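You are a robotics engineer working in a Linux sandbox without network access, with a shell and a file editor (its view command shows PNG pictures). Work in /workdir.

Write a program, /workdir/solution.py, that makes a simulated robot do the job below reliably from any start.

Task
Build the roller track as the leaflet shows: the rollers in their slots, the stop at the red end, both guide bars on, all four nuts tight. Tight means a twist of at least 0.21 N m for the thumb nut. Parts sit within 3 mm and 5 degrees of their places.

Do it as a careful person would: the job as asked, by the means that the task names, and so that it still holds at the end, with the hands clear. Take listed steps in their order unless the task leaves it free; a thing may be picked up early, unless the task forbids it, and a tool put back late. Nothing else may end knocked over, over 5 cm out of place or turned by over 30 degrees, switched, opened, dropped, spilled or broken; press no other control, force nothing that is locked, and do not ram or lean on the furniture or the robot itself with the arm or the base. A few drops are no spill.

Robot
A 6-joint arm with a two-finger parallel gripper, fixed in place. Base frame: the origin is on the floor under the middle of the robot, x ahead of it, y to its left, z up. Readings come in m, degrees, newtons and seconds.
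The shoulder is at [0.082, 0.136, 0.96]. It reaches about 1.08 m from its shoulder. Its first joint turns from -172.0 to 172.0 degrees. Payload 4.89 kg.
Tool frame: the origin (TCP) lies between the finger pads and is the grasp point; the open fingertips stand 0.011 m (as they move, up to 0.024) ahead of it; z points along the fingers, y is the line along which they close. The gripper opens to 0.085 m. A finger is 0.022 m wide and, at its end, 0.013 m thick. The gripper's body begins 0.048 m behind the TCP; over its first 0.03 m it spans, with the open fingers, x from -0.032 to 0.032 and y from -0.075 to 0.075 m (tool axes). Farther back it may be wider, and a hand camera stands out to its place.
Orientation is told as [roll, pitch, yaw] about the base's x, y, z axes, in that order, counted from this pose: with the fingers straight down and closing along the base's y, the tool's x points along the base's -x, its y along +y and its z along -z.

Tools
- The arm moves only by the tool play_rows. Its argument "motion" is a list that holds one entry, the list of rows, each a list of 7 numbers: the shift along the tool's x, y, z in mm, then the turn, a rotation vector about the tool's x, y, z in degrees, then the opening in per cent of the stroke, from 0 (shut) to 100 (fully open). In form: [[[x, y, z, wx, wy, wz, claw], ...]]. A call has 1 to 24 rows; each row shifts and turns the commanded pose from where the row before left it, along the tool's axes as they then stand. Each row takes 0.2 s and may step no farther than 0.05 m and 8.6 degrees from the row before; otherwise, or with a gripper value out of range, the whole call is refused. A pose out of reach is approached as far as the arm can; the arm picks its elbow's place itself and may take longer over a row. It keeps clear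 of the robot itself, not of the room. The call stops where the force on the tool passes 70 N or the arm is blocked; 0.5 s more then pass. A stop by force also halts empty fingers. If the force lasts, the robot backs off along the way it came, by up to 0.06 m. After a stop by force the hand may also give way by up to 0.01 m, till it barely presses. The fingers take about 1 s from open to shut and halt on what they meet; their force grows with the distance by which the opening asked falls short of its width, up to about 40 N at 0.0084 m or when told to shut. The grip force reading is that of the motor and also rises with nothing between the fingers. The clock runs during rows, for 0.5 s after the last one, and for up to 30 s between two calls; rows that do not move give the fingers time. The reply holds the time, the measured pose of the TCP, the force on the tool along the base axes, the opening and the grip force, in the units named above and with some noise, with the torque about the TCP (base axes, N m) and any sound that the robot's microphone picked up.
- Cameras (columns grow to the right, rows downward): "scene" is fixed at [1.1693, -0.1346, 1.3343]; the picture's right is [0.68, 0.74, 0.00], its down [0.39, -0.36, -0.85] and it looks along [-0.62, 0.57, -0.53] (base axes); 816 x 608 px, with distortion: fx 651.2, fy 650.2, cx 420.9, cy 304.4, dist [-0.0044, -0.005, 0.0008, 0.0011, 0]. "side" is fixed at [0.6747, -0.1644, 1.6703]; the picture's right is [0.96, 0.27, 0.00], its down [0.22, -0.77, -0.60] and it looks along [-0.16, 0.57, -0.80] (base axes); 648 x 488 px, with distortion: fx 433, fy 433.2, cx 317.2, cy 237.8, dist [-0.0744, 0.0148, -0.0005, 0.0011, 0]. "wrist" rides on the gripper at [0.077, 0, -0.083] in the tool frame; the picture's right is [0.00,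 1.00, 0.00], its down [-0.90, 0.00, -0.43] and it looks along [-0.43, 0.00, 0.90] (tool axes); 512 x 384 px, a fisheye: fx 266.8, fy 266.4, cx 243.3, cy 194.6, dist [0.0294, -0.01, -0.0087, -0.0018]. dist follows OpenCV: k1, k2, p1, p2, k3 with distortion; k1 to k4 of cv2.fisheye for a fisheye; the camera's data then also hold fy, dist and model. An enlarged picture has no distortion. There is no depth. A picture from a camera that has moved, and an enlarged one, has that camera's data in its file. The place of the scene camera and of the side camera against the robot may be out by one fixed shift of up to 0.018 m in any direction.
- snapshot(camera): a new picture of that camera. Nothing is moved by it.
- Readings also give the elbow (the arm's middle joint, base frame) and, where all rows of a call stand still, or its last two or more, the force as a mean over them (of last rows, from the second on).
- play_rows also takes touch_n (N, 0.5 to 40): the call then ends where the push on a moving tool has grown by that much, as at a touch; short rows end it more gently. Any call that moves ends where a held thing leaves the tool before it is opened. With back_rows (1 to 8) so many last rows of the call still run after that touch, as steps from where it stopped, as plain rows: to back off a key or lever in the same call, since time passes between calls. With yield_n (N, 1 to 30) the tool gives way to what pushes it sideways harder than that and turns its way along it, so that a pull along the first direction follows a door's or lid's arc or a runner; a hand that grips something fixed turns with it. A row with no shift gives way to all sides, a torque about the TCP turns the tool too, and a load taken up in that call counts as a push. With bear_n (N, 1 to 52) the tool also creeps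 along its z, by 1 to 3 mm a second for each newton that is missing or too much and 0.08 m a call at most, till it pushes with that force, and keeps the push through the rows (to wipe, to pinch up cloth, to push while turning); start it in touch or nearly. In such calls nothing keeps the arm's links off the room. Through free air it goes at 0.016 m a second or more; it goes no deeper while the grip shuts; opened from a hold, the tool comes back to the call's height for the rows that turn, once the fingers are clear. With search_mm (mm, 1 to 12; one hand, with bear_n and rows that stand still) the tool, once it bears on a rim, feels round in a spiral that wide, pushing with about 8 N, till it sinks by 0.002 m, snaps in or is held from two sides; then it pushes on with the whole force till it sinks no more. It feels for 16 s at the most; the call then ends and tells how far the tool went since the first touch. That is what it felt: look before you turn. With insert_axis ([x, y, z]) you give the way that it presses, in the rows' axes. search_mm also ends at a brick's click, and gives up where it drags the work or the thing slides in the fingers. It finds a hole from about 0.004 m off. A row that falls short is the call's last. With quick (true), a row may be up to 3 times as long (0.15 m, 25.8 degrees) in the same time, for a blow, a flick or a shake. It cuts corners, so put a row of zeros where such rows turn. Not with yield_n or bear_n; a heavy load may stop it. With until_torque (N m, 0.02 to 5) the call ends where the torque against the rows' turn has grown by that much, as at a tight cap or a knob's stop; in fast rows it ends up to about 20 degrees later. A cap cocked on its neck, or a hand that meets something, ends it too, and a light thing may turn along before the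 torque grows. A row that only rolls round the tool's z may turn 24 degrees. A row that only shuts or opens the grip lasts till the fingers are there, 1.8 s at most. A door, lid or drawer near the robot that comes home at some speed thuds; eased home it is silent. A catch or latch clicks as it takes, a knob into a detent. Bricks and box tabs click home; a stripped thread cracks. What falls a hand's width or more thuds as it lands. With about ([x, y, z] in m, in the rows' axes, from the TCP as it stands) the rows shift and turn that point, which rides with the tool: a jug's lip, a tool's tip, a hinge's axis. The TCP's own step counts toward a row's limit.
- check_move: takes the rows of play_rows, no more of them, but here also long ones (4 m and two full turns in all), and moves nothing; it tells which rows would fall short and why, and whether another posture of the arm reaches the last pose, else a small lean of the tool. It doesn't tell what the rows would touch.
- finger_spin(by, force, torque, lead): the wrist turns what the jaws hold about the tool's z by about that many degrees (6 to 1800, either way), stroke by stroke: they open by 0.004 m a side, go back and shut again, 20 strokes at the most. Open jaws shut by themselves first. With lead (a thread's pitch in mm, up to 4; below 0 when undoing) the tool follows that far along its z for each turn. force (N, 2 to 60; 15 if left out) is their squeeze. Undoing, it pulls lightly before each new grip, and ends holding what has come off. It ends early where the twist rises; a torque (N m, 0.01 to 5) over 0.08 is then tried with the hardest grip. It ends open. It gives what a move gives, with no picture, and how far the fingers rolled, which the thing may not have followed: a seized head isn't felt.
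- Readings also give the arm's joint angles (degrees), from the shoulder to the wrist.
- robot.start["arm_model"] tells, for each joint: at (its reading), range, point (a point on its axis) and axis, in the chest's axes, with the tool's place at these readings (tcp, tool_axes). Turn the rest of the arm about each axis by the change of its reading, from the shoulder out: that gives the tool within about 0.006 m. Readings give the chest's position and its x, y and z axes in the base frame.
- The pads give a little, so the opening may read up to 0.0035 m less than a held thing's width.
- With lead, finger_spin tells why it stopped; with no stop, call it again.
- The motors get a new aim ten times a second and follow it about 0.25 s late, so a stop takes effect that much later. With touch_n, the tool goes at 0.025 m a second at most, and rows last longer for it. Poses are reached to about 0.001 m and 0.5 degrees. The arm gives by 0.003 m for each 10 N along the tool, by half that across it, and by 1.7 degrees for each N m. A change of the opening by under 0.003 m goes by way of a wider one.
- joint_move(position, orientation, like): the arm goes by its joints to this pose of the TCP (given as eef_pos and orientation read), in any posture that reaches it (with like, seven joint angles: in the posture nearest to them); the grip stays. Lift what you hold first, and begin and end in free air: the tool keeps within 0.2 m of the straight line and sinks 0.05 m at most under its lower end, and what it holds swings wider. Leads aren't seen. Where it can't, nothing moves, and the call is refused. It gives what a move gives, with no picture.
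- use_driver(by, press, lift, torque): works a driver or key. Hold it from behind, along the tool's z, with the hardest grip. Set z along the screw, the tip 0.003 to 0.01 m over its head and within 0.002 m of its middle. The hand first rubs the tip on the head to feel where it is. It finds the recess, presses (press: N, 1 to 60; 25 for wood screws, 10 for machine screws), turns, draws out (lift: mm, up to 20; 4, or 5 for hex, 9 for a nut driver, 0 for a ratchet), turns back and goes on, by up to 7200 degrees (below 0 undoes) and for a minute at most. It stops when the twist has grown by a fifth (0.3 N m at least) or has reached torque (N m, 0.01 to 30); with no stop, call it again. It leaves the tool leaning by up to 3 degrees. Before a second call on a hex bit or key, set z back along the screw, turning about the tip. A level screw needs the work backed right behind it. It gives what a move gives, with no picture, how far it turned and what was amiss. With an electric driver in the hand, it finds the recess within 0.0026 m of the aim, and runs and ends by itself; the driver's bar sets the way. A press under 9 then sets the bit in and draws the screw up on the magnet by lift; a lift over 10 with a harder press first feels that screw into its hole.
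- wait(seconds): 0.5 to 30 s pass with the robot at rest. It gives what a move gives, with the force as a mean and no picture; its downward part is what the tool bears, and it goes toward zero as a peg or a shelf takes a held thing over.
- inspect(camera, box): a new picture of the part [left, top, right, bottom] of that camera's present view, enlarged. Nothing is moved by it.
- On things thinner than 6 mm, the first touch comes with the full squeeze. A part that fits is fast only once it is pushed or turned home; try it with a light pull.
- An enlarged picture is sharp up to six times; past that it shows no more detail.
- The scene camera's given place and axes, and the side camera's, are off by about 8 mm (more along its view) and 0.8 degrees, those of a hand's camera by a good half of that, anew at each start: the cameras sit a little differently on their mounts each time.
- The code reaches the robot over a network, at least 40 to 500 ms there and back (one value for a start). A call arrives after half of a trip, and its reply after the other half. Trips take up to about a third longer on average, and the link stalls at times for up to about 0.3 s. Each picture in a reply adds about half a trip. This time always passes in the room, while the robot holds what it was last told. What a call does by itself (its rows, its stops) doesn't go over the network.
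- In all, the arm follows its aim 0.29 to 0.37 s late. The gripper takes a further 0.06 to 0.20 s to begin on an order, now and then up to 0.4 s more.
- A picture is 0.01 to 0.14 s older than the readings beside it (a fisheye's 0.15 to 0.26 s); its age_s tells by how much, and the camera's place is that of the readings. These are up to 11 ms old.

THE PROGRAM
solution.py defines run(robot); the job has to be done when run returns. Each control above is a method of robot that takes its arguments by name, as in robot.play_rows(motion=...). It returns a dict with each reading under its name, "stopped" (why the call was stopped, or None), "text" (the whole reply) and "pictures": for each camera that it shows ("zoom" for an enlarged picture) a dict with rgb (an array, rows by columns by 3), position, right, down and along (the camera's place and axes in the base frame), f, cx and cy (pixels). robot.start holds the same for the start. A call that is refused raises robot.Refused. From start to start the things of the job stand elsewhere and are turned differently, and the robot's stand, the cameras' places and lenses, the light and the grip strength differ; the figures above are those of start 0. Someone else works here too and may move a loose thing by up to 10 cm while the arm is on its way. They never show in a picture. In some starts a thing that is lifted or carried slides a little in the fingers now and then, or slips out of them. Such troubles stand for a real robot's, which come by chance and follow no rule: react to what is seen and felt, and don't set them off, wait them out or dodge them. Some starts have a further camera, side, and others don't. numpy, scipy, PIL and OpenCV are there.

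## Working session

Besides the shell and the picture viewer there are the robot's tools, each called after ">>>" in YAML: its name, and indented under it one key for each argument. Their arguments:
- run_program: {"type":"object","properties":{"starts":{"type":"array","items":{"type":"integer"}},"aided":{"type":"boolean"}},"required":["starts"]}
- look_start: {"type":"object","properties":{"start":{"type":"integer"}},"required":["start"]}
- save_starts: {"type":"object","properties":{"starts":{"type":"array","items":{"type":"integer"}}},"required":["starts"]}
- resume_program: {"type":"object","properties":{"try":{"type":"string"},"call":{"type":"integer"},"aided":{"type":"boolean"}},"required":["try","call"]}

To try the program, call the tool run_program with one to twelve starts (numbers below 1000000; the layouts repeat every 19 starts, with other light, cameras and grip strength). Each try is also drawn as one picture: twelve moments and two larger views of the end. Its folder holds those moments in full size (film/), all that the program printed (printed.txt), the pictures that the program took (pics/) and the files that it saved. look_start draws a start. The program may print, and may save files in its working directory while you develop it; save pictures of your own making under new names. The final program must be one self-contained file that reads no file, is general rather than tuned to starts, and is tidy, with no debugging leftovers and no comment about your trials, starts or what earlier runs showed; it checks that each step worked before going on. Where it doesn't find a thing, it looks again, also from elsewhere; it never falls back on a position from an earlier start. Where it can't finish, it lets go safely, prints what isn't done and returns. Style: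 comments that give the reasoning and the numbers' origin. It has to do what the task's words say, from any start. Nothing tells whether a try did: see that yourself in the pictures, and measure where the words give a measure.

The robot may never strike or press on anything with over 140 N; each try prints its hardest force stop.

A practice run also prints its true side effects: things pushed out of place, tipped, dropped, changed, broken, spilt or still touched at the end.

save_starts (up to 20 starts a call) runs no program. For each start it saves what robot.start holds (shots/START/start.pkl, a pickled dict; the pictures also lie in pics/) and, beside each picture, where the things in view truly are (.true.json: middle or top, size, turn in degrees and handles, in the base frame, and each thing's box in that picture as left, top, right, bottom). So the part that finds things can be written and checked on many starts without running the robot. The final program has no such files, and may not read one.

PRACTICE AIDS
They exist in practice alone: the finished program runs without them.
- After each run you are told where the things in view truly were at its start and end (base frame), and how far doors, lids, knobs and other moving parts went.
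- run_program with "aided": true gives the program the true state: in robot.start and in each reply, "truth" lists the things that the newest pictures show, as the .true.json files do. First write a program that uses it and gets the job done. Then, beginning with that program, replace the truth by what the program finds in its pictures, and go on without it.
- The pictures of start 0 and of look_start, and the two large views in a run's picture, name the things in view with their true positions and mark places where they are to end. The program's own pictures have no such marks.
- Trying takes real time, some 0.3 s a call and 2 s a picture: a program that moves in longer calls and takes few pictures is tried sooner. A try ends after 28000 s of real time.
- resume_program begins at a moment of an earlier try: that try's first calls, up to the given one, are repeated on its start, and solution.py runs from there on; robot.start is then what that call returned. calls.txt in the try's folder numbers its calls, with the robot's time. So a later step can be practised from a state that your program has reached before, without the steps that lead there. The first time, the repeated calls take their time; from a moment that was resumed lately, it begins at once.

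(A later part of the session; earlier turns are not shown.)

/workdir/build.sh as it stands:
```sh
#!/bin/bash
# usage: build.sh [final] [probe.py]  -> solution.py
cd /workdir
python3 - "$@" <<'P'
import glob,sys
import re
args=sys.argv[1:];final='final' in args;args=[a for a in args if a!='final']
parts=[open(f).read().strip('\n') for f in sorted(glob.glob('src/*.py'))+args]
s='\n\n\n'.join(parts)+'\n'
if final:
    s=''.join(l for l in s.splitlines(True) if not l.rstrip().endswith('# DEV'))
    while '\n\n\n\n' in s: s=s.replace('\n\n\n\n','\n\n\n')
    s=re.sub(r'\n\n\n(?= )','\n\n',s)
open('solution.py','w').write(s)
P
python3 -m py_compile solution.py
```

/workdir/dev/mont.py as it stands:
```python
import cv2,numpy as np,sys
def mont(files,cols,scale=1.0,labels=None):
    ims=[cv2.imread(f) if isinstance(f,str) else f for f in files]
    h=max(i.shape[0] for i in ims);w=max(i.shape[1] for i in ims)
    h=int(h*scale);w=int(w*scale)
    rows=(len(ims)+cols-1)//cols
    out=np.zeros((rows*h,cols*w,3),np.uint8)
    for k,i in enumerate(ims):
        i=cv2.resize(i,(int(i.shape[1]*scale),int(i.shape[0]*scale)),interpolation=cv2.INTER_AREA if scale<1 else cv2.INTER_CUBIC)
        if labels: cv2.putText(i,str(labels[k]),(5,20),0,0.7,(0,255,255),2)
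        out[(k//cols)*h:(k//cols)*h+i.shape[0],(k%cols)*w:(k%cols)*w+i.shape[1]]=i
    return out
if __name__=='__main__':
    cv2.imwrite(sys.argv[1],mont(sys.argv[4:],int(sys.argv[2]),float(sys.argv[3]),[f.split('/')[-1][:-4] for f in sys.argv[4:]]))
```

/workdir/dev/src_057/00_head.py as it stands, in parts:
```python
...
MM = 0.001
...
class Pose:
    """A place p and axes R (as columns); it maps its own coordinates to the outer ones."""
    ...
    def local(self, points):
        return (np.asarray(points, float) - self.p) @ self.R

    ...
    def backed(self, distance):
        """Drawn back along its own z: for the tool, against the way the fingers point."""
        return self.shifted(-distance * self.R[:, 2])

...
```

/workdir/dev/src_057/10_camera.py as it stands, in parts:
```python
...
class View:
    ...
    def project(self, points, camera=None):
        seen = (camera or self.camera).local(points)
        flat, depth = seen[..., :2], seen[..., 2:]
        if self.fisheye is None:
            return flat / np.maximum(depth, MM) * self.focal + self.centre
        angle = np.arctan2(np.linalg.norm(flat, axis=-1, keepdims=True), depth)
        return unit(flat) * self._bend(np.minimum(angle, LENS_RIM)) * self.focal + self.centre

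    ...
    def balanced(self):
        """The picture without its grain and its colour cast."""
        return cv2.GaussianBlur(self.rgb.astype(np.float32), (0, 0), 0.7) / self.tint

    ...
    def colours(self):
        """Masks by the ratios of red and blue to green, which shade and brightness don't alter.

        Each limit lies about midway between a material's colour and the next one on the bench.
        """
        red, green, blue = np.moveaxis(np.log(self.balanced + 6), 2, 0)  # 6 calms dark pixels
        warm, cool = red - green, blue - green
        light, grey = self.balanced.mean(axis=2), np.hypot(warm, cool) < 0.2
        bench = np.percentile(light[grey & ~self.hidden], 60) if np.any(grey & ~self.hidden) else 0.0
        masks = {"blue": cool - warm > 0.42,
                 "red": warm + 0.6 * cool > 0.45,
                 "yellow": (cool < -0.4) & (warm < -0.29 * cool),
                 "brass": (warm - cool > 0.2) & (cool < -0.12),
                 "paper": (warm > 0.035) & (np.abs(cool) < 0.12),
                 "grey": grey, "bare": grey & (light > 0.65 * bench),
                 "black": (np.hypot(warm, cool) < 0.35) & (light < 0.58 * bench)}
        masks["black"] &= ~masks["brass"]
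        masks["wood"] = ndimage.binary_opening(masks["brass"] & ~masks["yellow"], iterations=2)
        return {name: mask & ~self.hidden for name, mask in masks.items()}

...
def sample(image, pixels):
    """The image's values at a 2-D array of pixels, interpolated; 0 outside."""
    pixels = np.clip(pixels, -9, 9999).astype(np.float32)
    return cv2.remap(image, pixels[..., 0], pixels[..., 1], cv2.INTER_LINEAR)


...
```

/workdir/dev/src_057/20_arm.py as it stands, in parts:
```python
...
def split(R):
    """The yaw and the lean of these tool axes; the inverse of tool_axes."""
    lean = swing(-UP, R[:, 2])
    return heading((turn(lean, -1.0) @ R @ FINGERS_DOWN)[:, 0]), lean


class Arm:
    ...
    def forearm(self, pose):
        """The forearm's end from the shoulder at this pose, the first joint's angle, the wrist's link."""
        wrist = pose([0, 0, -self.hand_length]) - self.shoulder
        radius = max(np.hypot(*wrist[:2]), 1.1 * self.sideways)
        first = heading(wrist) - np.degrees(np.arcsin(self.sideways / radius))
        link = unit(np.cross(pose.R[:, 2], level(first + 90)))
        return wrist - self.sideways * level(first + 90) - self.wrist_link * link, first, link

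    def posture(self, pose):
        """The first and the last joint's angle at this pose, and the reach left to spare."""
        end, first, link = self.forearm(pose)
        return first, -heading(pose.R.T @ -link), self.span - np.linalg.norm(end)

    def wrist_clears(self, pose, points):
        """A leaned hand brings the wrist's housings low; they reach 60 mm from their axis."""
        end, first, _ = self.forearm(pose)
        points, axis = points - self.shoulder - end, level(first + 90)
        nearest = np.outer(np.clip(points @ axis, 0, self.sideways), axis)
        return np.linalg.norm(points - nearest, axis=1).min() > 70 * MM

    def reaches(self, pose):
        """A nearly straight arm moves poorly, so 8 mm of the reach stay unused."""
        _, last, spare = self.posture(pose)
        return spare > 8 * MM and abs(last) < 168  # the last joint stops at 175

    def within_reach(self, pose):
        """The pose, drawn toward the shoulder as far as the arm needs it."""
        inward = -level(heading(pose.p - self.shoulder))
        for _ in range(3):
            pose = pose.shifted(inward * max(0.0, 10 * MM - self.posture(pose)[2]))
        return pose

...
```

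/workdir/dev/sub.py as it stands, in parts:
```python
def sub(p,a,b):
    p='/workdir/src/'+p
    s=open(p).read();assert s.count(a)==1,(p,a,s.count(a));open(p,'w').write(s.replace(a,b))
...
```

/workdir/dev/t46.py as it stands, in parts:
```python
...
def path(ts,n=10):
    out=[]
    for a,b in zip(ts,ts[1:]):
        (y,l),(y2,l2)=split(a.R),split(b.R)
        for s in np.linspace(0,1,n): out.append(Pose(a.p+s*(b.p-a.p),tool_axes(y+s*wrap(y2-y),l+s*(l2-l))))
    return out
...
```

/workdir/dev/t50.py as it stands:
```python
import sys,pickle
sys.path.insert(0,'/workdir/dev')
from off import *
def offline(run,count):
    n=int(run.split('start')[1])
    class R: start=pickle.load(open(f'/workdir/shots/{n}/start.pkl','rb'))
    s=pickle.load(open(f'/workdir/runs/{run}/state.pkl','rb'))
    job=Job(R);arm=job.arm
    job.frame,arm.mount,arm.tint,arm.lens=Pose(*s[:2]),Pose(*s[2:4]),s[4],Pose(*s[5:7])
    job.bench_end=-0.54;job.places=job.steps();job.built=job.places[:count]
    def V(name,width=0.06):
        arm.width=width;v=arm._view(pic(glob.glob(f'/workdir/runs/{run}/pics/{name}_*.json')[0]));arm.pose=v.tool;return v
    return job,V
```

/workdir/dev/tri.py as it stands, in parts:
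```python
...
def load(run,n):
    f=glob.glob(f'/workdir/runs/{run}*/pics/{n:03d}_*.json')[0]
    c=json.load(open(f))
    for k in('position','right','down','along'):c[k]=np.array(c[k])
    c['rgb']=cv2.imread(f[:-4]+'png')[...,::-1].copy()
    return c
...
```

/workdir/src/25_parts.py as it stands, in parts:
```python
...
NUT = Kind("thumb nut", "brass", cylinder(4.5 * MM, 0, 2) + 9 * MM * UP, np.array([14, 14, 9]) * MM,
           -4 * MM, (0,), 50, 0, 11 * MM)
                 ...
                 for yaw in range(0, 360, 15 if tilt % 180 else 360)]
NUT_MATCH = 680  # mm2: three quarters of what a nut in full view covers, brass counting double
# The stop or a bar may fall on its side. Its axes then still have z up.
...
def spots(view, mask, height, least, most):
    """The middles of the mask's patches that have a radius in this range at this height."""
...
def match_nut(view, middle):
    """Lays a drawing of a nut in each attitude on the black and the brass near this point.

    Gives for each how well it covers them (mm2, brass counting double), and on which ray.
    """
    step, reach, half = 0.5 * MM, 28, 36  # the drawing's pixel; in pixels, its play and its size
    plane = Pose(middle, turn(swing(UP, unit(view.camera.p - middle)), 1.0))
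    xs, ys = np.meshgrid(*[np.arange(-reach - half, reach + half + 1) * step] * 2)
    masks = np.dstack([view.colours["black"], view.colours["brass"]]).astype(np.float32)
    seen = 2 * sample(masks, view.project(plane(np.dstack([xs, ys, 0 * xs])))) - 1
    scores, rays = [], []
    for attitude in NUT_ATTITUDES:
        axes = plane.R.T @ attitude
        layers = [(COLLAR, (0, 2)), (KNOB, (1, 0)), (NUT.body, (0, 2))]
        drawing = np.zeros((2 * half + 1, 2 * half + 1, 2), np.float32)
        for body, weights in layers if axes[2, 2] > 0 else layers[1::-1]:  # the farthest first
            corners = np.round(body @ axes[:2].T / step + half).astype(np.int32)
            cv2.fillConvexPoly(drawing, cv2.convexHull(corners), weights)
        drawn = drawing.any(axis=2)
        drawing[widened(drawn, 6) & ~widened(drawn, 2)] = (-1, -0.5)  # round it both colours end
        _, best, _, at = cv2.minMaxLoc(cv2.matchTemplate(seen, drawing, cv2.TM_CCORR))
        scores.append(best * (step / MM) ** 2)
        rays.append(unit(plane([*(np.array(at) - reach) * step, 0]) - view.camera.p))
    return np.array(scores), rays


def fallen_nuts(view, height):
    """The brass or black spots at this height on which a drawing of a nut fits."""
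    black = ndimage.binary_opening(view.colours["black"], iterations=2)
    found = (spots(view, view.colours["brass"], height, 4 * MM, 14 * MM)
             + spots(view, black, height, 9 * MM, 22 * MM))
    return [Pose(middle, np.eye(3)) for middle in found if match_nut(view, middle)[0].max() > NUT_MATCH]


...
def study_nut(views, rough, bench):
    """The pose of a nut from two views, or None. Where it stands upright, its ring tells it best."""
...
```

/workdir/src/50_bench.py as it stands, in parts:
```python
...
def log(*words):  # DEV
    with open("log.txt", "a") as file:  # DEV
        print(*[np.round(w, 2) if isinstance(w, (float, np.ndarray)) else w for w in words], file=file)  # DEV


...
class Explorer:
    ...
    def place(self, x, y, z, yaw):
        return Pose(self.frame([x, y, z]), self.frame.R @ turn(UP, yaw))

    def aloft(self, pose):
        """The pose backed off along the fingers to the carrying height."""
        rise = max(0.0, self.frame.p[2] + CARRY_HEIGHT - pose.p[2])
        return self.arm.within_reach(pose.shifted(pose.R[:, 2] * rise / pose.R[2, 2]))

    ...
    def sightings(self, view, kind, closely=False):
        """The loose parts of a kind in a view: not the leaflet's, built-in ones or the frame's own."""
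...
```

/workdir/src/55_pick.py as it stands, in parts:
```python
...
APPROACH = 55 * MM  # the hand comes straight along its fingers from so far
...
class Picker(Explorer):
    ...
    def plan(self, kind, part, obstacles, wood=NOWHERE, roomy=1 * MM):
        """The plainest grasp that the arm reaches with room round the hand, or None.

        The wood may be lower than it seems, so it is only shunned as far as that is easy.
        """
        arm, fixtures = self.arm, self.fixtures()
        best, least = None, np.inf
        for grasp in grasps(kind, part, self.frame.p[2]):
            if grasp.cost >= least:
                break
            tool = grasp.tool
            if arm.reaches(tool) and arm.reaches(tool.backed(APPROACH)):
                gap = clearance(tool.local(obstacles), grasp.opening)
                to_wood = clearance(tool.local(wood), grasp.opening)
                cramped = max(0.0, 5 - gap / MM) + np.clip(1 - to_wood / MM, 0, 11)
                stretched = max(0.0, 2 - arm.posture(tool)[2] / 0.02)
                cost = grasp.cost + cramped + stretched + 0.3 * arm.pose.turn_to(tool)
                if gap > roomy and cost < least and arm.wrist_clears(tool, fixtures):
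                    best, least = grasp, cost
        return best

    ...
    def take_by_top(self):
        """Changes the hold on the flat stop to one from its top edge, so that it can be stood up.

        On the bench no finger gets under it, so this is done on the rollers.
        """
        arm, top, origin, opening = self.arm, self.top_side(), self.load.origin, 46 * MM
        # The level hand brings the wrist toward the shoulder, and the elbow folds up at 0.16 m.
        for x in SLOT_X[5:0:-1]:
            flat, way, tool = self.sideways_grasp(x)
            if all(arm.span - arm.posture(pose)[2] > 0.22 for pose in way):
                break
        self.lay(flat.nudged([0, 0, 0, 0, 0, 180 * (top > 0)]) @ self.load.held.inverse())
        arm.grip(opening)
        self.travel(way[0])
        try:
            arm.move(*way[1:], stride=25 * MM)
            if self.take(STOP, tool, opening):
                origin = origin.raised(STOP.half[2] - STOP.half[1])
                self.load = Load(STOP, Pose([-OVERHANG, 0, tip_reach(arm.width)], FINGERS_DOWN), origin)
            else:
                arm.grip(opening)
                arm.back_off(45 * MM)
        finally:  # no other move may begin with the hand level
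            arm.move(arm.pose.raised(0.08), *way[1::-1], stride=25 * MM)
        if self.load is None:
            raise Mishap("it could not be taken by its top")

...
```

View /workdir/view/a.png

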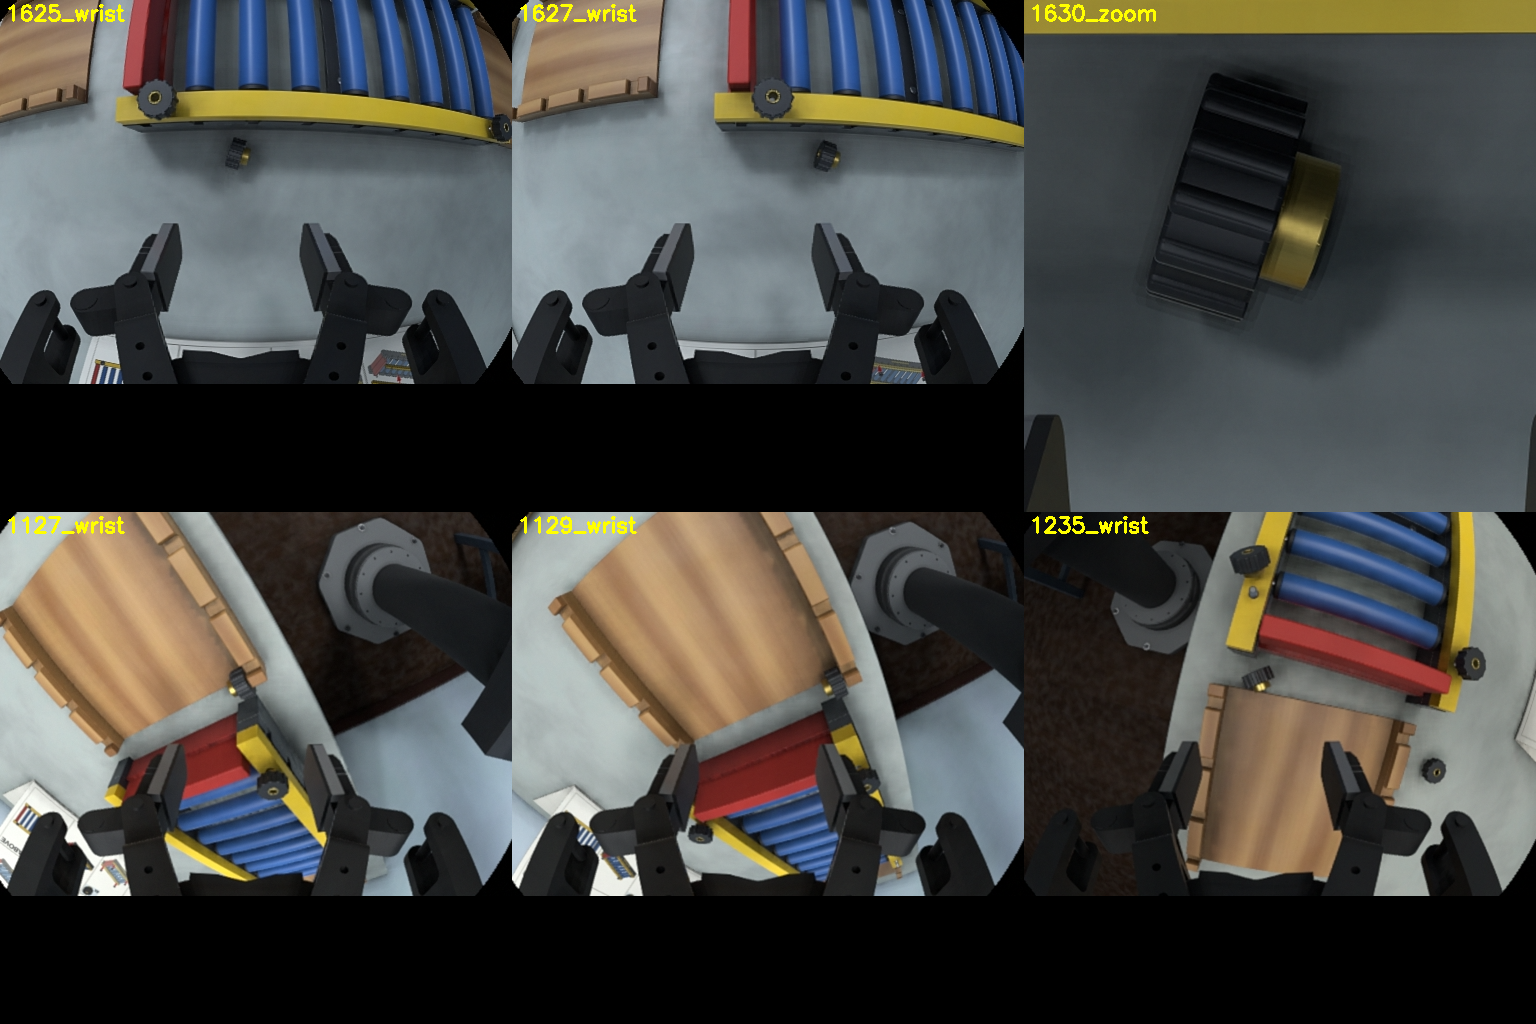

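```bash
cd /workdir && ./build.sh && cat > dev/t65.py <<'E'
import sys;sys.path.insert(0,'/workdir/dev')
from t58 import *
job,V=offline('064_start315',13)
tiles=[]
for n,xy in (('1625',(96.5,128.7)),('1627',(96.5,128.7)),('1645',(91,121)),('1648',(91,121)),('1694',(80,120)),('1696',(80,120))):
    v=V(n);p=job.frame([xy[0]*MM,xy[1]*MM,0.012]);u=v.project(p).astype(int)
    light=v.balanced.mean(axis=2)
    s=(slice(u[1]-32,u[1]+32),slice(u[0]-32,u[0]+32))
    g=v.colours['grey'];bench=np.percentile(light[g&~v.hidden],60)
    print(n,bench,np.percentile(light[s],[2,5,10,15,20,30,50,70]).round())
    m=np.dstack([v.colours['black'][s]*255,v.colours['brass'][s]*255,(light[s]<0.4*bench)*255]).astype(np.uint8)
    tiles.append(np.vstack([cv2.resize(x,None,fx=4,fy=4,interpolation=cv2.INTER_NEAREST) for x in (v.rgb[s][...,::-1],m)]))
    sc,_=match_nut(v,p);print(sc.argmax(),sc.max(),sc[0])
cv2.imwrite('view/a.png',np.hstack(tiles))
E
python3 dev/t65.py
```

```text
1625 128.56894 [28. 37. 41. 44. 48. 54. 66. 80.]
1 625.69140625 573.68408203125
1627 138.56366 [26. 32. 42. 46. 50. 58. 73. 89.]
17 617.483154296875 579.497314453125
1645 131.50587 [22. 37. 47. 55. 62. 72. 85. 99.]
13 697.85986328125 588.11474609375
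1648 133.40146 [ 19.  28.  37.  47.  55.  68.  85. 101.]
20 636.675048828125 615.579345703125
1694 124.20248 [20. 34. 40. 46. 50. 57. 72. 89.]
24 592.05712890625 556.4130859375
1696 130.5064 [24. 30. 37. 43. 48. 58. 75. 94.]
17 596.7275390625 563.486572265625
```

View /workdir/view/a.png

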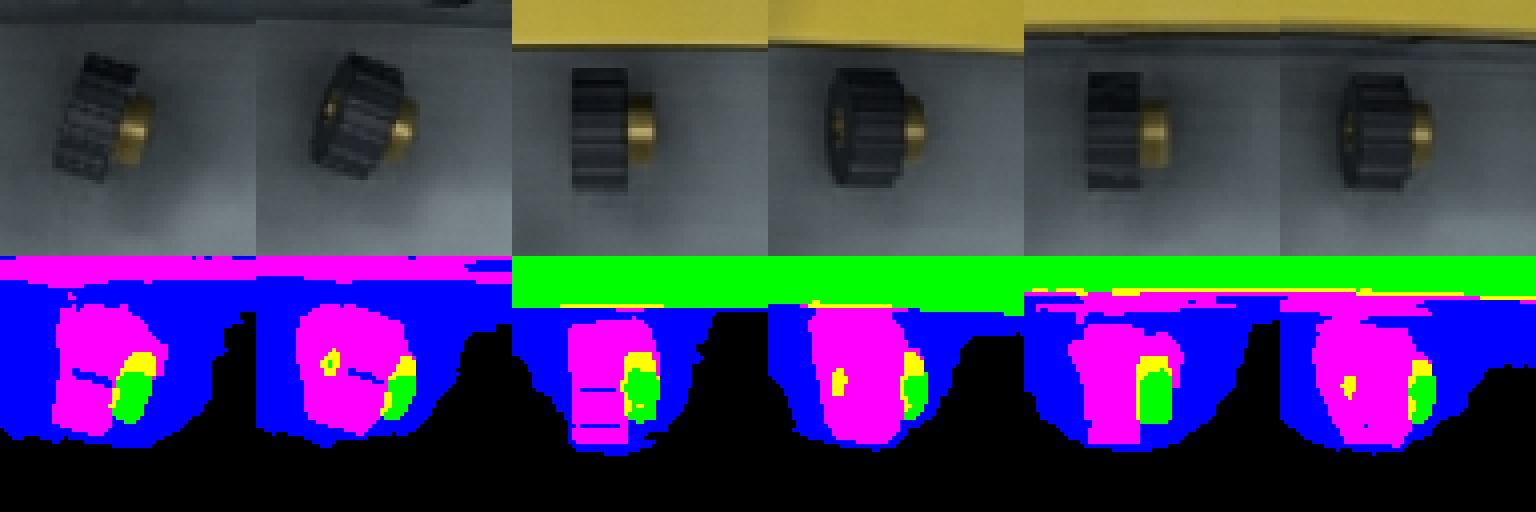

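```bash
cd /workdir && cp -r src dev/src_064
python3 - <<'E'
import sys;sys.path.insert(0,'dev')
from sub import *
sub('10_camera.py','''        masks["black"] &= ~masks["brass"]
''','''        masks["black"] &= ~masks["brass"]
        masks["jet"] = masks["black"] & (light < 0.38 * bench)  # darker even than the bench in shade
''')
sub('25_parts.py','''    masks = np.dstack([view.colours["black"], view.colours["brass"]]).astype(np.float32)
    seen = 2 * sample(masks, view.project(plane(np.dstack([xs, ys, 0 * xs])))) - 1
    scores, rays = [], []
''','''    masks = np.dstack([view.colours[name] for name in ("black", "brass", "jet")]).astype(np.float32)
    seen = 2 * sample(masks, view.project(plane(np.dstack([xs, ys, 0 * xs])))) - 1
    lightings, scores, rays = (seen[..., [0, 1]], seen[..., [2, 1]]), [], []  # in the light, in shade
''')
sub('25_parts.py','''        _, best, _, at = cv2.minMaxLoc(cv2.matchTemplate(seen, drawing, cv2.TM_CCORR))
''','''        covered = np.max([cv2.matchTemplate(marks, drawing, cv2.TM_CCORR) for marks in lightings], axis=0)
        _, best, _, at = cv2.minMaxLoc(covered)
''')
E
./build.sh && python3 dev/t65.py
cat > dev/t66.py <<'E'
import sys;sys.path.insert(0,'/workdir/dev')
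from t58 import *
import re,os
run=sys.argv[1]
job,V=offline(run,0)
names=sorted((os.path.basename(f).split('_')[0] for f in glob.glob(f'runs/{run}/pics/*_wrist.json')),key=int)
import json
P=[json.load(open(f'runs/{run}/pics/{n}_wrist.json')) for n in names]
pairs=[(names[i],names[i+1]) for i in range(len(P)-1) if int(names[i+1])-int(names[i])<=3 and np.linalg.norm(np.array(P[i]['position'])-P[i+1]['position'])<0.1 and np.dot(P[i]['right'],P[i+1]['right'])>0.999 and np.dot(P[i]['along'],P[i+1]['along'])>0.999 and abs(np.dot(np.array(P[i]['position'])-P[i+1]['position'],P[i]['right']))>0.02]
L=open(f'runs/{run}/log.txt').read().split('\n')
loc=[i for i,l in enumerate(L) if l.startswith('locate')]
print(len(pairs),len(loc))
out=[]
solution.log=lambda *a:out.append(a)
j=0
for i in loc:
    m=re.findall(r'\[([^\]]*)\]',L[i]);xyz=np.array(m[0].split(),float)
    while j<len(pairs):
        v=V(pairs[j][0]);j+=1
        if np.linalg.norm((job.frame.local(v.tool.p)-xyz*MM)[:2])<0.22: break
    if 'thumb' not in L[i]: continue
    v2=V(pairs[j-1][1]);out.clear()
    nut=study_nut([v,v2],job.place(*xyz*MM,0),job.frame.p[2])
    nxt=[l.split()[0] for l in L[i+1:i+4] if l]
    print(pairs[j-1][0],'OLD',L[i-1].strip() if 'nut' in L[i-1] else [l for l in L[i-4:i] if l.startswith('  nut')][-1:],m[2] if len(m)>2 else None,'| NEW',out[0][1:],nut and np.round(job.frame.local(nut.p)/MM,1),nxt[-1])
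E
for r in 064_start315 064_start312; do python3 dev/t66.py $r; done
```

```text
1625 128.56894 [28. 37. 41. 44. 48. 54. 66. 80.]
45 760.186767578125 573.68408203125
1627 138.56366 [26. 32. 42. 46. 50. 58. 73. 89.]
45 814.956787109375 579.497314453125
1645 131.50587 [22. 37. 47. 55. 62. 72. 85. 99.]
46 718.64501953125 588.11474609375
1648 133.40146 [ 19.  28.  37.  47.  55.  68.  85. 101.]
46 839.725830078125 615.579345703125
1694 124.20248 [20. 34. 40. 46. 50. 57. 72. 89.]
46 792.8193359375 556.4130859375
1696 130.5064 [24. 30. 37. 43. 48. 58. 75. 94.]
46 804.100341796875 563.486572265625
51 51
864 OLD ['  nut 0 1022 849 19'] 231.5 94.3 9.0 | NEW (0, 1022, 849, 19) [231.5  94.3   9. ] take:
902 OLD ['  nut 0 996 814 17'] 243.3 150.9 9.0 | NEW (0, 996, 814, 17) [243.3 150.9   9. ] take:
945 OLD ['  nut 0 988 830 17'] 247.8 149.9 9.0 | NEW (0, 988, 830, 17) [247.8 149.8   9. ] take:
973 OLD ['  nut 0 1008 821 17'] 365.9 158.3 9.0 | NEW (0, 1008, 821, 17) [365.9 158.3   9. ] take:
1012 OLD ['  nut 0 986 838 17'] 390.5 256.5 9.0 | NEW (0, 986, 838, 17) [390.5 256.6   9. ] take:
1070 OLD nut 73 530 1014 73 217.9 68.2 9.0 | NEW (73, 547, 1046, 73) [218.3  67.8   9. ] lifted
1100 OLD nut 34 555 884 34 238.9 140.3 13.5 | NEW (34, 553, 884, 34) [239.3 140.6  13.5] lifted
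1128 OLD nut 10 910 960 10 236.5 139.9 12.0 | NEW (10, 910, 960, 10) [236.5 139.8  12. ] lifted
1153 OLD ['  nut 0 961 743 13'] 238.7 139.0 9.0 | NEW (0, 961, 743, 13) [238.7 139.1   9. ] take:
1205 OLD nut 73 638 1102 73 266.7 91.6 9.0 | NEW (73, 638, 1102, 73) [266.7  91.7   9. ] lifted
1230 OLD ['  nut 0 992 795 15'] 287.8 135.5 9.0 | NEW (0, 992, 794, 15) [287.8 135.5   9. ] take:
1268 OLD ['  nut 0 990 810 18'] 289.8 130.9 9.0 | NEW (0, 990, 810, 18) [289.8 130.8   9. ] take:
1322 OLD nut 73 628 1107 73 367.3 169.6 9.0 | NEW (73, 628, 1107, 73) [367.3 169.6   9. ] lifted
1349 OLD nut 34 486 878 34 388.3 138.3 13.5 | NEW (34, 485, 879, 34) [388.2 138.3  13.5] lifted
1376 OLD ['  nut 0 994 822 16'] 330.9 137.7 9.0 | NEW (0, 994, 822, 16) [330.9 137.6   9. ] take:
1420 OLD ['  nut 0 1001 872 20'] -162.9 167.5 9.0 | NEW (0, 1001, 872, 20) [-162.9  167.5    9. ] take:
1479 OLD nut 73 639 1119 73 422.2 120.2 9.0 | NEW (73, 640, 1119, 73) [422.2 120.2   9. ] lifted
1509 OLD nut 34 483 918 34 388.1 154.3 13.5 | NEW (34, 483, 918, 34) [388.1 154.2  13.5] lifted
1530 OLD ['  nut 0 982 808 17'] 362.6 153.4 9.0 | NEW (0, 983, 808, 17) [362.5 153.3   9. ] take:
1569 OLD ['  nut 0 738 691 20'] 77.6 128.1 9.0 | NEW (0, 762, 690, 20) [ 77.5 128.2   9. ] take:
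1625 OLD ['  nut 0 575 605 1'] 97.4 131.5 14.6 | NEW (45, 575, 785, 45) [102.5 125.8  13.5] take:
1645 OLD ['  nut 0 580 625 11'] 91.8 122.2 16.3 | NEW (46, 599, 785, 46) [ 98.  120.2  13.5] take:
1664 OLD ['  nut 0 586 636 17'] 86.0 122.6 15.3 | NEW (46, 586, 779, 46) [ 92.  120.8  13.5] take:
1685 OLD ['  nut 0 621 659 16'] 80.3 116.7 15.4 | NEW (46, 620, 769, 46) [ 86.2 120.6  13.5] nut
1694 OLD ['  nut 0 561 627 2'] 80.7 117.9 15.6 | NEW (46, 557, 805, 46) [ 86.9 120.3  13.5] take:
32 31
770 OLD ['  nut 0 969 813 17'] 214.0 162.2 9.0 | NEW (0, 969, 813, 17) [214.1 162.1   9. ] take:
806 OLD nut 23 734 830 23 161.7 124.7 12.0 | NEW (23, 734, 830, 23) [161.7 124.7  12. ] nut
823 OLD nut 1 701 774 1 164.3 122.4 12.0 | NEW (1, 701, 774, 1) [164.3 122.4  12. ] nut
837 OLD ['  nut 0 855 731 3'] 168.7 126.5 9.0 | NEW (0, 872, 714, 4) [168.8 126.5   9. ] take:
878 OLD ['  nut 0 985 816 18'] 300.5 141.8 9.0 | NEW (0, 984, 817, 18) [300.5 141.8   9. ] take:
911 OLD ['  nut 0 1018 842 17'] 274.0 255.1 9.0 | NEW (0, 1017, 842, 17) [274.  255.1   9. ] take:
950 OLD ['  nut 0 975 831 16'] 417.6 224.7 9.0 | NEW (0, 976, 831, 16) [417.6 224.8   9. ] take:
1001 OLD nut 73 498 1003 73 232.4 99.9 9.0 | NEW (73, 498, 1002, 73) [232.4  99.9   9. ] BUMP
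1015 OLD nut 73 571 1038 73 233.1 99.8 9.0 | NEW (73, 588, 1092, 73) [232.6 100.2   9. ] lifted
1042 OLD nut 34 539 879 34 269.7 139.0 13.5 | NEW (34, 539, 879, 34) [269.7 139.   13.5] lifted
1070 OLD ['  nut 0 964 791 17'] 273.4 153.3 9.0 | NEW (0, 964, 791, 17) [273.3 153.3   9. ] take:
1127 OLD ['  nut 0 297 671 29'] None | NEW (0, 296, 670, 29) None survey
```

```bash
cd /workdir && cat > dev/t67.py <<'E'
import sys;sys.path.insert(0,'/workdir/dev')
from t58 import *
import re,os
run,lo,hi,count=sys.argv[1],int(sys.argv[2]),int(sys.argv[3]),int(sys.argv[4])
job,V=offline(run,count)
job.leaflet=job.frame@Pose(np.array([40,390,133.5])*MM,Rotation.from_euler('xyz',[64,0,float(sys.argv[5])],degrees=True).as_matrix())
names=[n for n in sorted((os.path.basename(f).split('_')[0] for f in glob.glob(f'runs/{run}/pics/*_wrist.json')),key=int) if lo<=int(n)<=hi]
for n in names:
    v=V(n,0.085)
    s=job.sightings(v,NUT,closely=True)
    print(n,np.round(job.frame.local(v.camera.p)/MM),[(np.round(job.frame.local(p.p)/MM)[:2].tolist(),int(match_nut(v,p.p)[0].max())) for p in s])
E
python3 dev/t67.py 064_start310 1308 1402 14 -13; python3 dev/t67.py 064_start315 1717 1789 13 -0.5
```

```text
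1308 [ 295. -102.  360.] []
1310 [258. 141. 363.] []
1312 [ -6.  51. 359.] []
1314 [-242.  147.  361.] []
1316 [-299. -104.  363.] []
1318 [  -2. -166.  363.] [([-72.0, -57.0], 731)]
1320 [ -6.  72. 258.] []
1322 [218.  72. 263.] []
1324 [  -3. -145.  265.] []
1326 [ 215. -147.  261.] [([213.0, -79.0], 666)]
1330 [218. -76. 255.] []
1334 [ -7. 254. 364.] []
1336 [220. 258. 360.] []
1338 [-223.   71.  260.] []
1340 [434.  77. 266.] []
1342 [-226. -144.  260.] []
1344 [-224.  272.  264.] []
1348 [ 434. -146.  263.] [([42.0, -66.0], 717)]
1350 [419. 235. 259.] []
1353 [-442.   74.  258.] []
1356 [647.  66. 265.] []
1359 [-441. -151.  262.] []
1361 [-408.  210.  265.] []
1364 [ 657. -151.  262.] []
1366 [560. 146. 261.] []
1368 [ 297. -101.  361.] []
1370 [260. 141. 365.] []
1372 [ -1.  52. 361.] []
1374 [-246.  145.  365.] []
1376 [-300. -105.  357.] []
1378 [  -3. -167.  363.] [([-72.0, -58.0], 701)]
1380 [ -5.  74. 261.] []
1382 [219.  76. 262.] []
1384 [  -5. -149.  259.] []
1386 [ 216. -145.  264.] [([212.0, -77.0], 682), ([134.0, 190.0], 682)]
1391 [296. -99. 361.] []
1393 [256. 138. 360.] []
1396 [ -3.  53. 362.] []
1398 [-242.  149.  363.] []
1400 [-298. -107.  362.] []
1402 [  -4. -168.  362.] [([-72.0, -57.0], 712)]
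1717 [ 79. 124. 257.] [([73.0, 121.0], 780)]
1721 [219.  76. 265.] [([87.0, 121.0], 802)]
1723 [  -1. -145.  264.] []
1725 [ 217. -141.  266.] []
1727 [  2. 261. 360.] []
1730 [214. 259. 359.] []
1732 [-219.   77.  270.] [([-135.0, 96.0], 657), ([99.0, 123.0], 821)]
1734 [438.  77. 260.] [([82.0, 121.0], 737)]
1736 [-218. -145.  263.] [([-134.0, 180.0], 595)]
1738 [-222.  277.  266.] []
1741 [ 436. -141.  262.] [([42.0, -69.0], 706)]
1743 [440. 275. 259.] []
1746 [-444.   85.  266.] []
1749 [660.  79. 260.] []
1752 [-441. -141.  264.] []
1754 [-388.  207.  265.] []
1757 [ 659. -150.  260.] []
1759 [625. 229. 264.] []
1761 [297. -99. 360.] [([197.0, -89.0], 779)]
1763 [260. 142. 362.] [([67.0, 121.0], 866)]
1765 [ -3.  60. 364.] [([-193.0, 98.0], 719), ([90.0, 122.0], 709)]
1767 [-237.  148.  362.] []
1769 [-302. -101.  364.] [([-122.0, 137.0], 768)]
1771 [   4. -164.  366.] []
1773 [ -3.  77. 260.] [([-216.0, 96.0], 703), ([76.0, 122.0], 785)]
1778 [ 296. -101.  361.] [([197.0, -89.0], 780)]
1780 [266. 143. 365.] [([66.0, 120.0], 887)]
1782 [ -3.  58. 364.] [([-193.0, 99.0], 709), ([90.0, 123.0], 718)]
1784 [-239.  150.  359.] []
1786 [-302. -103.  363.] [([-122.0, 138.0], 777)]
1789 [   0. -164.  367.] [([110.0, -262.0], 700)]
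```

```bash
cd /workdir && sed -i 's/light < 0.38 \* bench/light < 0.58 * bench/' solution.py && (python3 dev/t67.py 064_start310 1308 1402 14 -13; python3 dev/t67.py 064_start315 1717 1789 13 -0.5) | grep -v '\[\]$'; ./build.sh; P=runs/064_start315/pics; R=runs/064_start310/pics; python3 dev/mont.py view/a.png 3 1.0 $R/1326_wrist.png $R/1330_wrist.png $R/1386_wrist.png $P/1773_wrist.png $P/1732_wrist.png $P/1761_wrist.png
```

```text
1318 [  -2. -166.  363.] [([-72.0, -57.0], 731)]
1326 [ 215. -147.  261.] [([213.0, -79.0], 666)]
1348 [ 434. -146.  263.] [([42.0, -66.0], 717)]
1378 [  -3. -167.  363.] [([-72.0, -58.0], 701)]
1386 [ 216. -145.  264.] [([212.0, -77.0], 682), ([134.0, 190.0], 682)]
1402 [  -4. -168.  362.] [([-72.0, -57.0], 712)]
1732 [-219.   77.  270.] [([-135.0, 96.0], 657), ([99.0, 123.0], 821)]
1734 [438.  77. 260.] [([82.0, 121.0], 737)]
1736 [-218. -145.  263.] [([-134.0, 180.0], 595)]
1761 [297. -99. 360.] [([197.0, -89.0], 779)]
1765 [ -3.  60. 364.] [([-193.0, 98.0], 690), ([90.0, 122.0], 709)]
1769 [-302. -101.  364.] [([-122.0, 137.0], 768)]
1773 [ -3.  77. 260.] [([-216.0, 96.0], 703), ([76.0, 122.0], 785)]
1778 [ 296. -101.  361.] [([197.0, -89.0], 780)]
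1782 [ -3.  58. 364.] [([-193.0, 99.0], 658), ([90.0, 123.0], 718)]
1786 [-302. -103.  363.] [([-122.0, 138.0], 777)]
1789 [   0. -164.  367.] [([110.0, -262.0], 700)]
```

View /workdir/view/a.png

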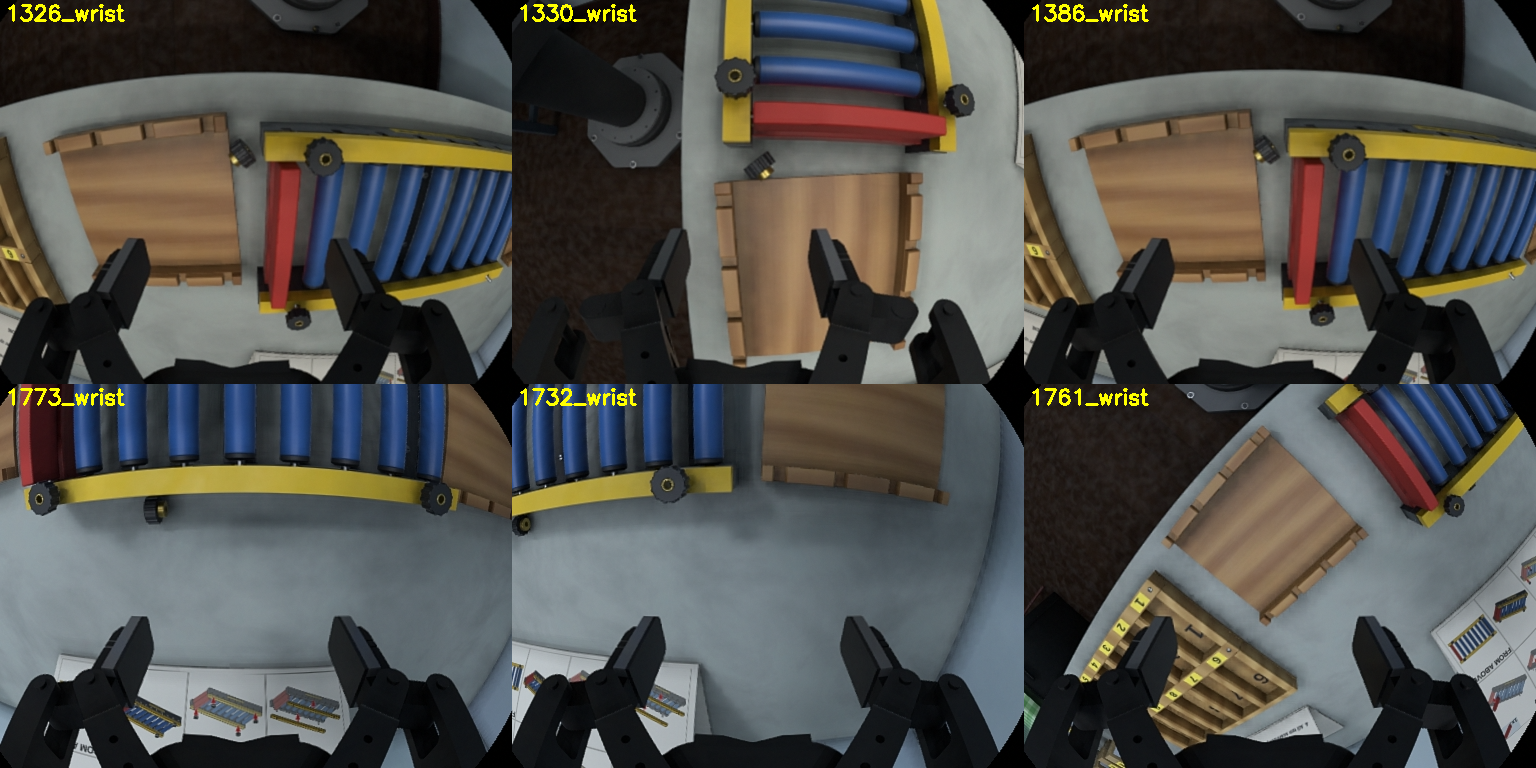

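```bash
cd /workdir && cat > dev/t68.py <<'E'
import sys;sys.path.insert(0,'/workdir/dev')
from t58 import *
tiles=[]
for run,cases in (('064_start310',(('1326',(215,-75)),('1330',(215,-75)),('1386',(215,-75)))),('064_start312',(('1127',(228,-97)),('1129',(228,-97)),('1042',(270,139))))):
  job,V=offline(run,13)
  for n,xy in cases:
    v=V(n);p=job.frame([xy[0]*MM,xy[1]*MM,0.012]);u=v.project(p).astype(int)
    s=(slice(u[1]-32,u[1]+32),slice(u[0]-32,u[0]+32))
    m=np.dstack([v.colours['black'][s]*255,v.colours['brass'][s]*255,v.colours['wood'][s]*255]).astype(np.uint8)
    tiles.append(np.vstack([cv2.resize(x,None,fx=4,fy=4,interpolation=cv2.INTER_NEAREST) for x in (v.rgb[s][...,::-1],m)]))
    sc,_=match_nut(v,p);a=(sc.argmax(),int(sc.max()),int(sc[0]))
    v.colours['brass']&=~v.colours['wood']
    sc,_=match_nut(v,p);print(n,a,sc.argmax(),int(sc.max()),int(sc[0]))
cv2.imwrite('view/a.png',np.hstack(tiles))
E
python3 dev/t68.py
```

```text
1326 (np.int64(59), 682, 374) 38 504 443
1330 (np.int64(60), 675, 371) 11 484 395
1386 (np.int64(36), 720, 293) 37 495 364
1127 (np.int64(29), 689, 258) 40 413 283
1129 (np.int64(53), 680, 409) 2 517 461
1042 (np.int64(34), 851, 604) 35 747 605
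```

View /workdir/view/a.png

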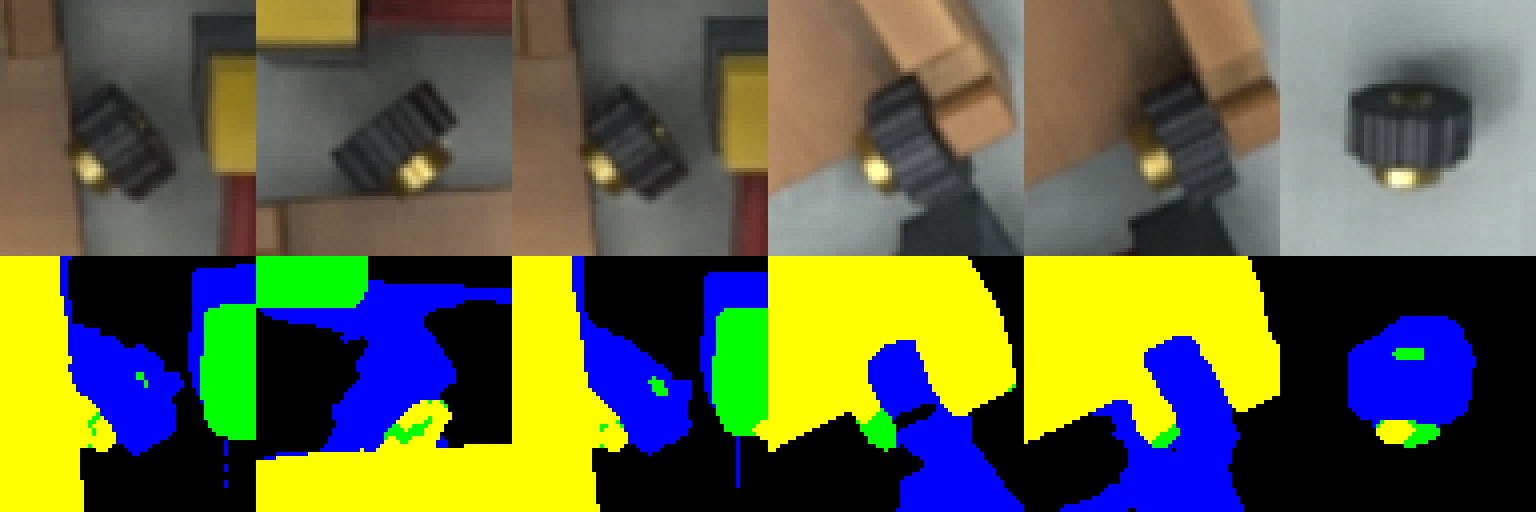

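```bash
cd /workdir && cat > dev/t68.py <<'E'
import sys;sys.path.insert(0,'/workdir/dev')
from t58 import *
tiles=[]
for run,cases in (('064_start310',(('1326',(215,-75)),('1330',(215,-75)),('1386',(215,-75)))),('064_start312',(('1127',(228,-97)),('1129',(228,-97)),('1042',(270,139)),('1001',(232,100)),('806',(162,125)),('823',(164,122)))),('064_start315',(('1625',(100,126)),('1645',(98,120)),('1128',(236,140))))):
  job,V=offline(run,13)
  for n,xy in cases:
    v=V(n);p=job.frame([xy[0]*MM,xy[1]*MM,0.012]);u=v.project(p).astype(int)
    red, green, blue = np.moveaxis(np.log(v.balanced + 6), 2, 0);warm,cool=red-green,blue-green
    b=v.colours['brass'].copy();o=[]
    for k in (9,0.7,0.6,0.5,0.4):
        v.colours['brass']=b&(warm<-k*cool)
        sc,_=match_nut(v,p);o.append((int(sc.argmax()),int(sc.max()),int(sc[0])))
    print(n,*o)
E
python3 dev/t68.py
```

```text
1326 (59, 682, 374) (37, 701, 442) (37, 689, 443) (37, 654, 443) (38, 627, 443)
1330 (60, 675, 371) (36, 672, 376) (36, 651, 377) (36, 610, 381) (36, 572, 390)
1386 (36, 720, 293) (37, 740, 363) (37, 723, 364) (37, 700, 364) (37, 631, 364)
1127 (29, 689, 258) (40, 507, 283) (40, 485, 283) (40, 470, 283) (40, 430, 285)
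1129 (53, 680, 409) (2, 670, 530) (2, 670, 530) (2, 670, 530) (2, 665, 510)
1042 (34, 851, 604) (34, 851, 604) (34, 851, 604) (34, 851, 604) (34, 846, 604)
1001 (73, 972, 481) (73, 972, 481) (73, 971, 481) (73, 967, 481) (73, 945, 481)
806 (19, 701, 693) (19, 701, 693) (19, 701, 693) (19, 700, 692) (20, 670, 635)
823 (0, 749, 749) (0, 749, 749) (0, 748, 748) (0, 746, 746) (0, 711, 711)
1625 (45, 763, 571) (45, 763, 571) (45, 761, 571) (45, 760, 571) (45, 739, 548)
1645 (46, 768, 577) (46, 768, 577) (46, 768, 577) (46, 761, 574) (46, 730, 564)
1128 (10, 994, 923) (10, 994, 923) (10, 994, 923) (10, 994, 923) (10, 957, 863)
```

```bash
cd /workdir && cat > dev/t69.py <<'E'
import sys;sys.path.insert(0,'/workdir/dev')
from t58 import *
job,V=offline('064_start310',13);arm=job.arm
p=job.frame@Pose(np.array([129.0,-96.7,149.6])*MM,Rotation.from_euler('xyz',[173.5,-36.4,102.0],degrees=True).as_matrix())
print(p.p,arm.posture(p),arm.span,arm.shoulder,arm.span-arm.posture(p)[2],p([0,0,-arm.hand_length])-arm.shoulder,arm.sideways)
E
python3 dev/t69.py; sed -n '1236,1262p' runs/064_start310/calls.txt | tr '\n' ';'; grep -n "Beginning" runs/064_start310/printed.txt | tail -3
```

```text
[0.4073 0.2109 0.8895] (np.float64(-6.650818464095391), np.float64(124.78994212672096), np.float64(0.6536857881537657)) 0.817059542564543 [0.06   0.     0.9601] 0.1633737544107774 [0.2466 0.1062 0.123 ] 0.1340096
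1236 2317.9 s snapshot;1237 2321.1 s play_rows;1238 2321.2 s snapshot;1239 2325.0 s play_rows;1240 2325.0 s snapshot;1241 2328.6 s play_rows;1242 2328.7 s snapshot;1243 2332.1 s play_rows;1244 2332.1 s snapshot;1245 2335.7 s play_rows;1246 2335.8 s snapshot;1247 2341.2 s play_rows;1248 2341.3 s snapshot;1249 2346.7 s play_rows;1250 2346.8 s snapshot;1251 2351.3 s play_rows;1252 2351.4 s snapshot;1253 2358.6 s play_rows;1254 2358.7 s snapshot;1255 2365.3 s play_rows;1256 2367.0 s play_rows;1257 2370.9 s play_rows;1258 2371.0 s snapshot;1259 2379.1 s play_rows;1260 2380.8 s play_rows;1261 2385.8 s play_rows;1262 2385.8 s snapshot;
```

```bash
cd /workdir && python3 - <<'E'
import sys;sys.path.insert(0,'dev')
from sub import *
sub('20_arm.py','''    def within_reach(self, pose):
''','''    def unfolded(self, pose, spare):
        """A leaned hand may bring the forearm's end toward the shoulder; at 0.16 m the elbow is shut."""
        return np.linalg.norm(self.forearm(pose)[0]) > 0.16 + spare

    def within_reach(self, pose):
''')
sub('55_pick.py','''            if arm.reaches(tool) and arm.reaches(tool.backed(APPROACH)):
''','''            if arm.reaches(tool) and arm.reaches(tool.backed(APPROACH)):
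''')
sub('55_pick.py','''                if gap > roomy and cost < least and arm.wrist_clears(tool, fixtures):
''','''                if (gap > roomy and cost < least and arm.wrist_clears(tool, fixtures)
                        and arm.unfolded(self.aloft(tool), 30 * MM)):
''')
sub('55_pick.py','''        # The level hand brings the wrist toward the shoulder, and the elbow folds up at 0.16 m.
''','')
sub('55_pick.py','''            if all(arm.span - arm.posture(pose)[2] > 0.22 for pose in way):
''','''            if all(arm.unfolded(pose, 60 * MM) for pose in way):
''')
sub('25_parts.py','''NUT_MATCH = 680  # mm2: three quarters of what a nut in full view covers, brass counting double''',
'''NUT_MATCH = 650  # mm2: seven tenths of what a nut in full view covers, brass counting double''')
sub('25_parts.py','''    found = (spots(view, view.colours["brass"], height, 4 * MM, 14 * MM)
             + spots(view, black, height, 9 * MM, 22 * MM))
''','''    found = (spots(view, view.colours["brass"], height, 4 * MM, 14 * MM)
             + spots(view, black, height, 9 * MM, 22 * MM)
             + spots(view, view.colours["yellow"], height, 2 * MM, 10 * MM))  # a collar beside wood
''')
E
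./build.sh; time python3 dev/t67.py 064_start310 1308 1402 14 -13 | grep -v '\[\]$'; python3 dev/t67.py 064_start312 1098 1203 14 -4.5 | grep -v '\[\]$'; python3 dev/t66.py 064_start310 | cut -c1-150
```

```text
1312 [ -6.  51. 359.] [([-165.0, 115.0], 668)]
1318 [  -2. -166.  363.] [([-72.0, -57.0], 731)]
1326 [ 215. -147.  261.] [([213.0, -79.0], 666)]
1330 [218. -76. 255.] [([224.0, -67.0], 700)]
1348 [ 434. -146.  263.] [([42.0, -66.0], 717)]
1364 [ 657. -151.  262.] [([169.0, 111.0], 678)]
1378 [  -3. -167.  363.] [([-72.0, -58.0], 701)]
1386 [ 216. -145.  264.] [([212.0, -77.0], 682), ([134.0, 190.0], 682)]
1391 [296. -99. 361.] [([717.0, -159.0], 650), ([391.0, -302.0], 672)]
1402 [  -4. -168.  362.] [([-72.0, -57.0], 712)]
1098 [ 298. -104.  363.] [([197.0, -89.0], 815), ([223.0, -99.0], 755), ([471.0, -358.0], 672)]
1100 [263. 138. 362.] [([22.0, 116.0], 987), ([256.0, 76.0], 659)]
1106 [-297. -103.  364.] [([9.0, 93.0], 660)]
1108 [  -1. -167.  362.] [([46.0, -232.0], 701), ([-70.0, -50.0], 657), ([-121.0, -54.0], 684)]
1111 [  2.  73. 265.] [([26.0, 118.0], 731)]
1113 [219.  72. 264.] [([41.0, 120.0], 702)]
1117 [ 41.  82. 247.] [([25.0, 118.0], 788)]
1123 [ 222. -147.  264.] [([130.0, 191.0], 658), ([225.0, -102.0], 847)]
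1127 [ 326. -162.  221.] [([229.0, -97.0], 651)]
1137 [-217.   69.  263.] [([14.0, 121.0], 669)]
1141 [-221. -144.  266.] [([-201.0, -89.0], 833)]
1153 [ 443. -146.  263.] [([745.0, -164.0], 712), ([206.0, 65.0], 677)]
1173 [ 297. -101.  363.] [([197.0, -89.0], 798), ([222.0, -99.0], 797)]
1175 [260. 138. 363.] [([22.0, 116.0], 995), ([102.0, 62.0], 680)]
1183 [   2. -168.  362.] [([366.0, -161.0], 664)]
1185 [  0.  74. 265.] [([27.0, 118.0], 740)]
1188 [221.  73. 260.] [([40.0, 120.0], 708)]
1193 [ 297. -102.  364.] [([197.0, -90.0], 811), ([223.0, -99.0], 783), ([-6.0, 90.0], 667), ([397.0, -218.0], 657)]
1195 [263. 137. 366.] [([22.0, 115.0], 1013)]
1203 [   3. -167.  364.] [([26.0, -52.0], 664), ([-24.0, -54.0], 705), ([-120.0, -53.0], 672)]
Still running in the background as job /tmp/bash_jobs.1000/6284b2d4013e (pid 9490).
real	4m44.257s
user	4m43.284s
sys	0m0.343s
```

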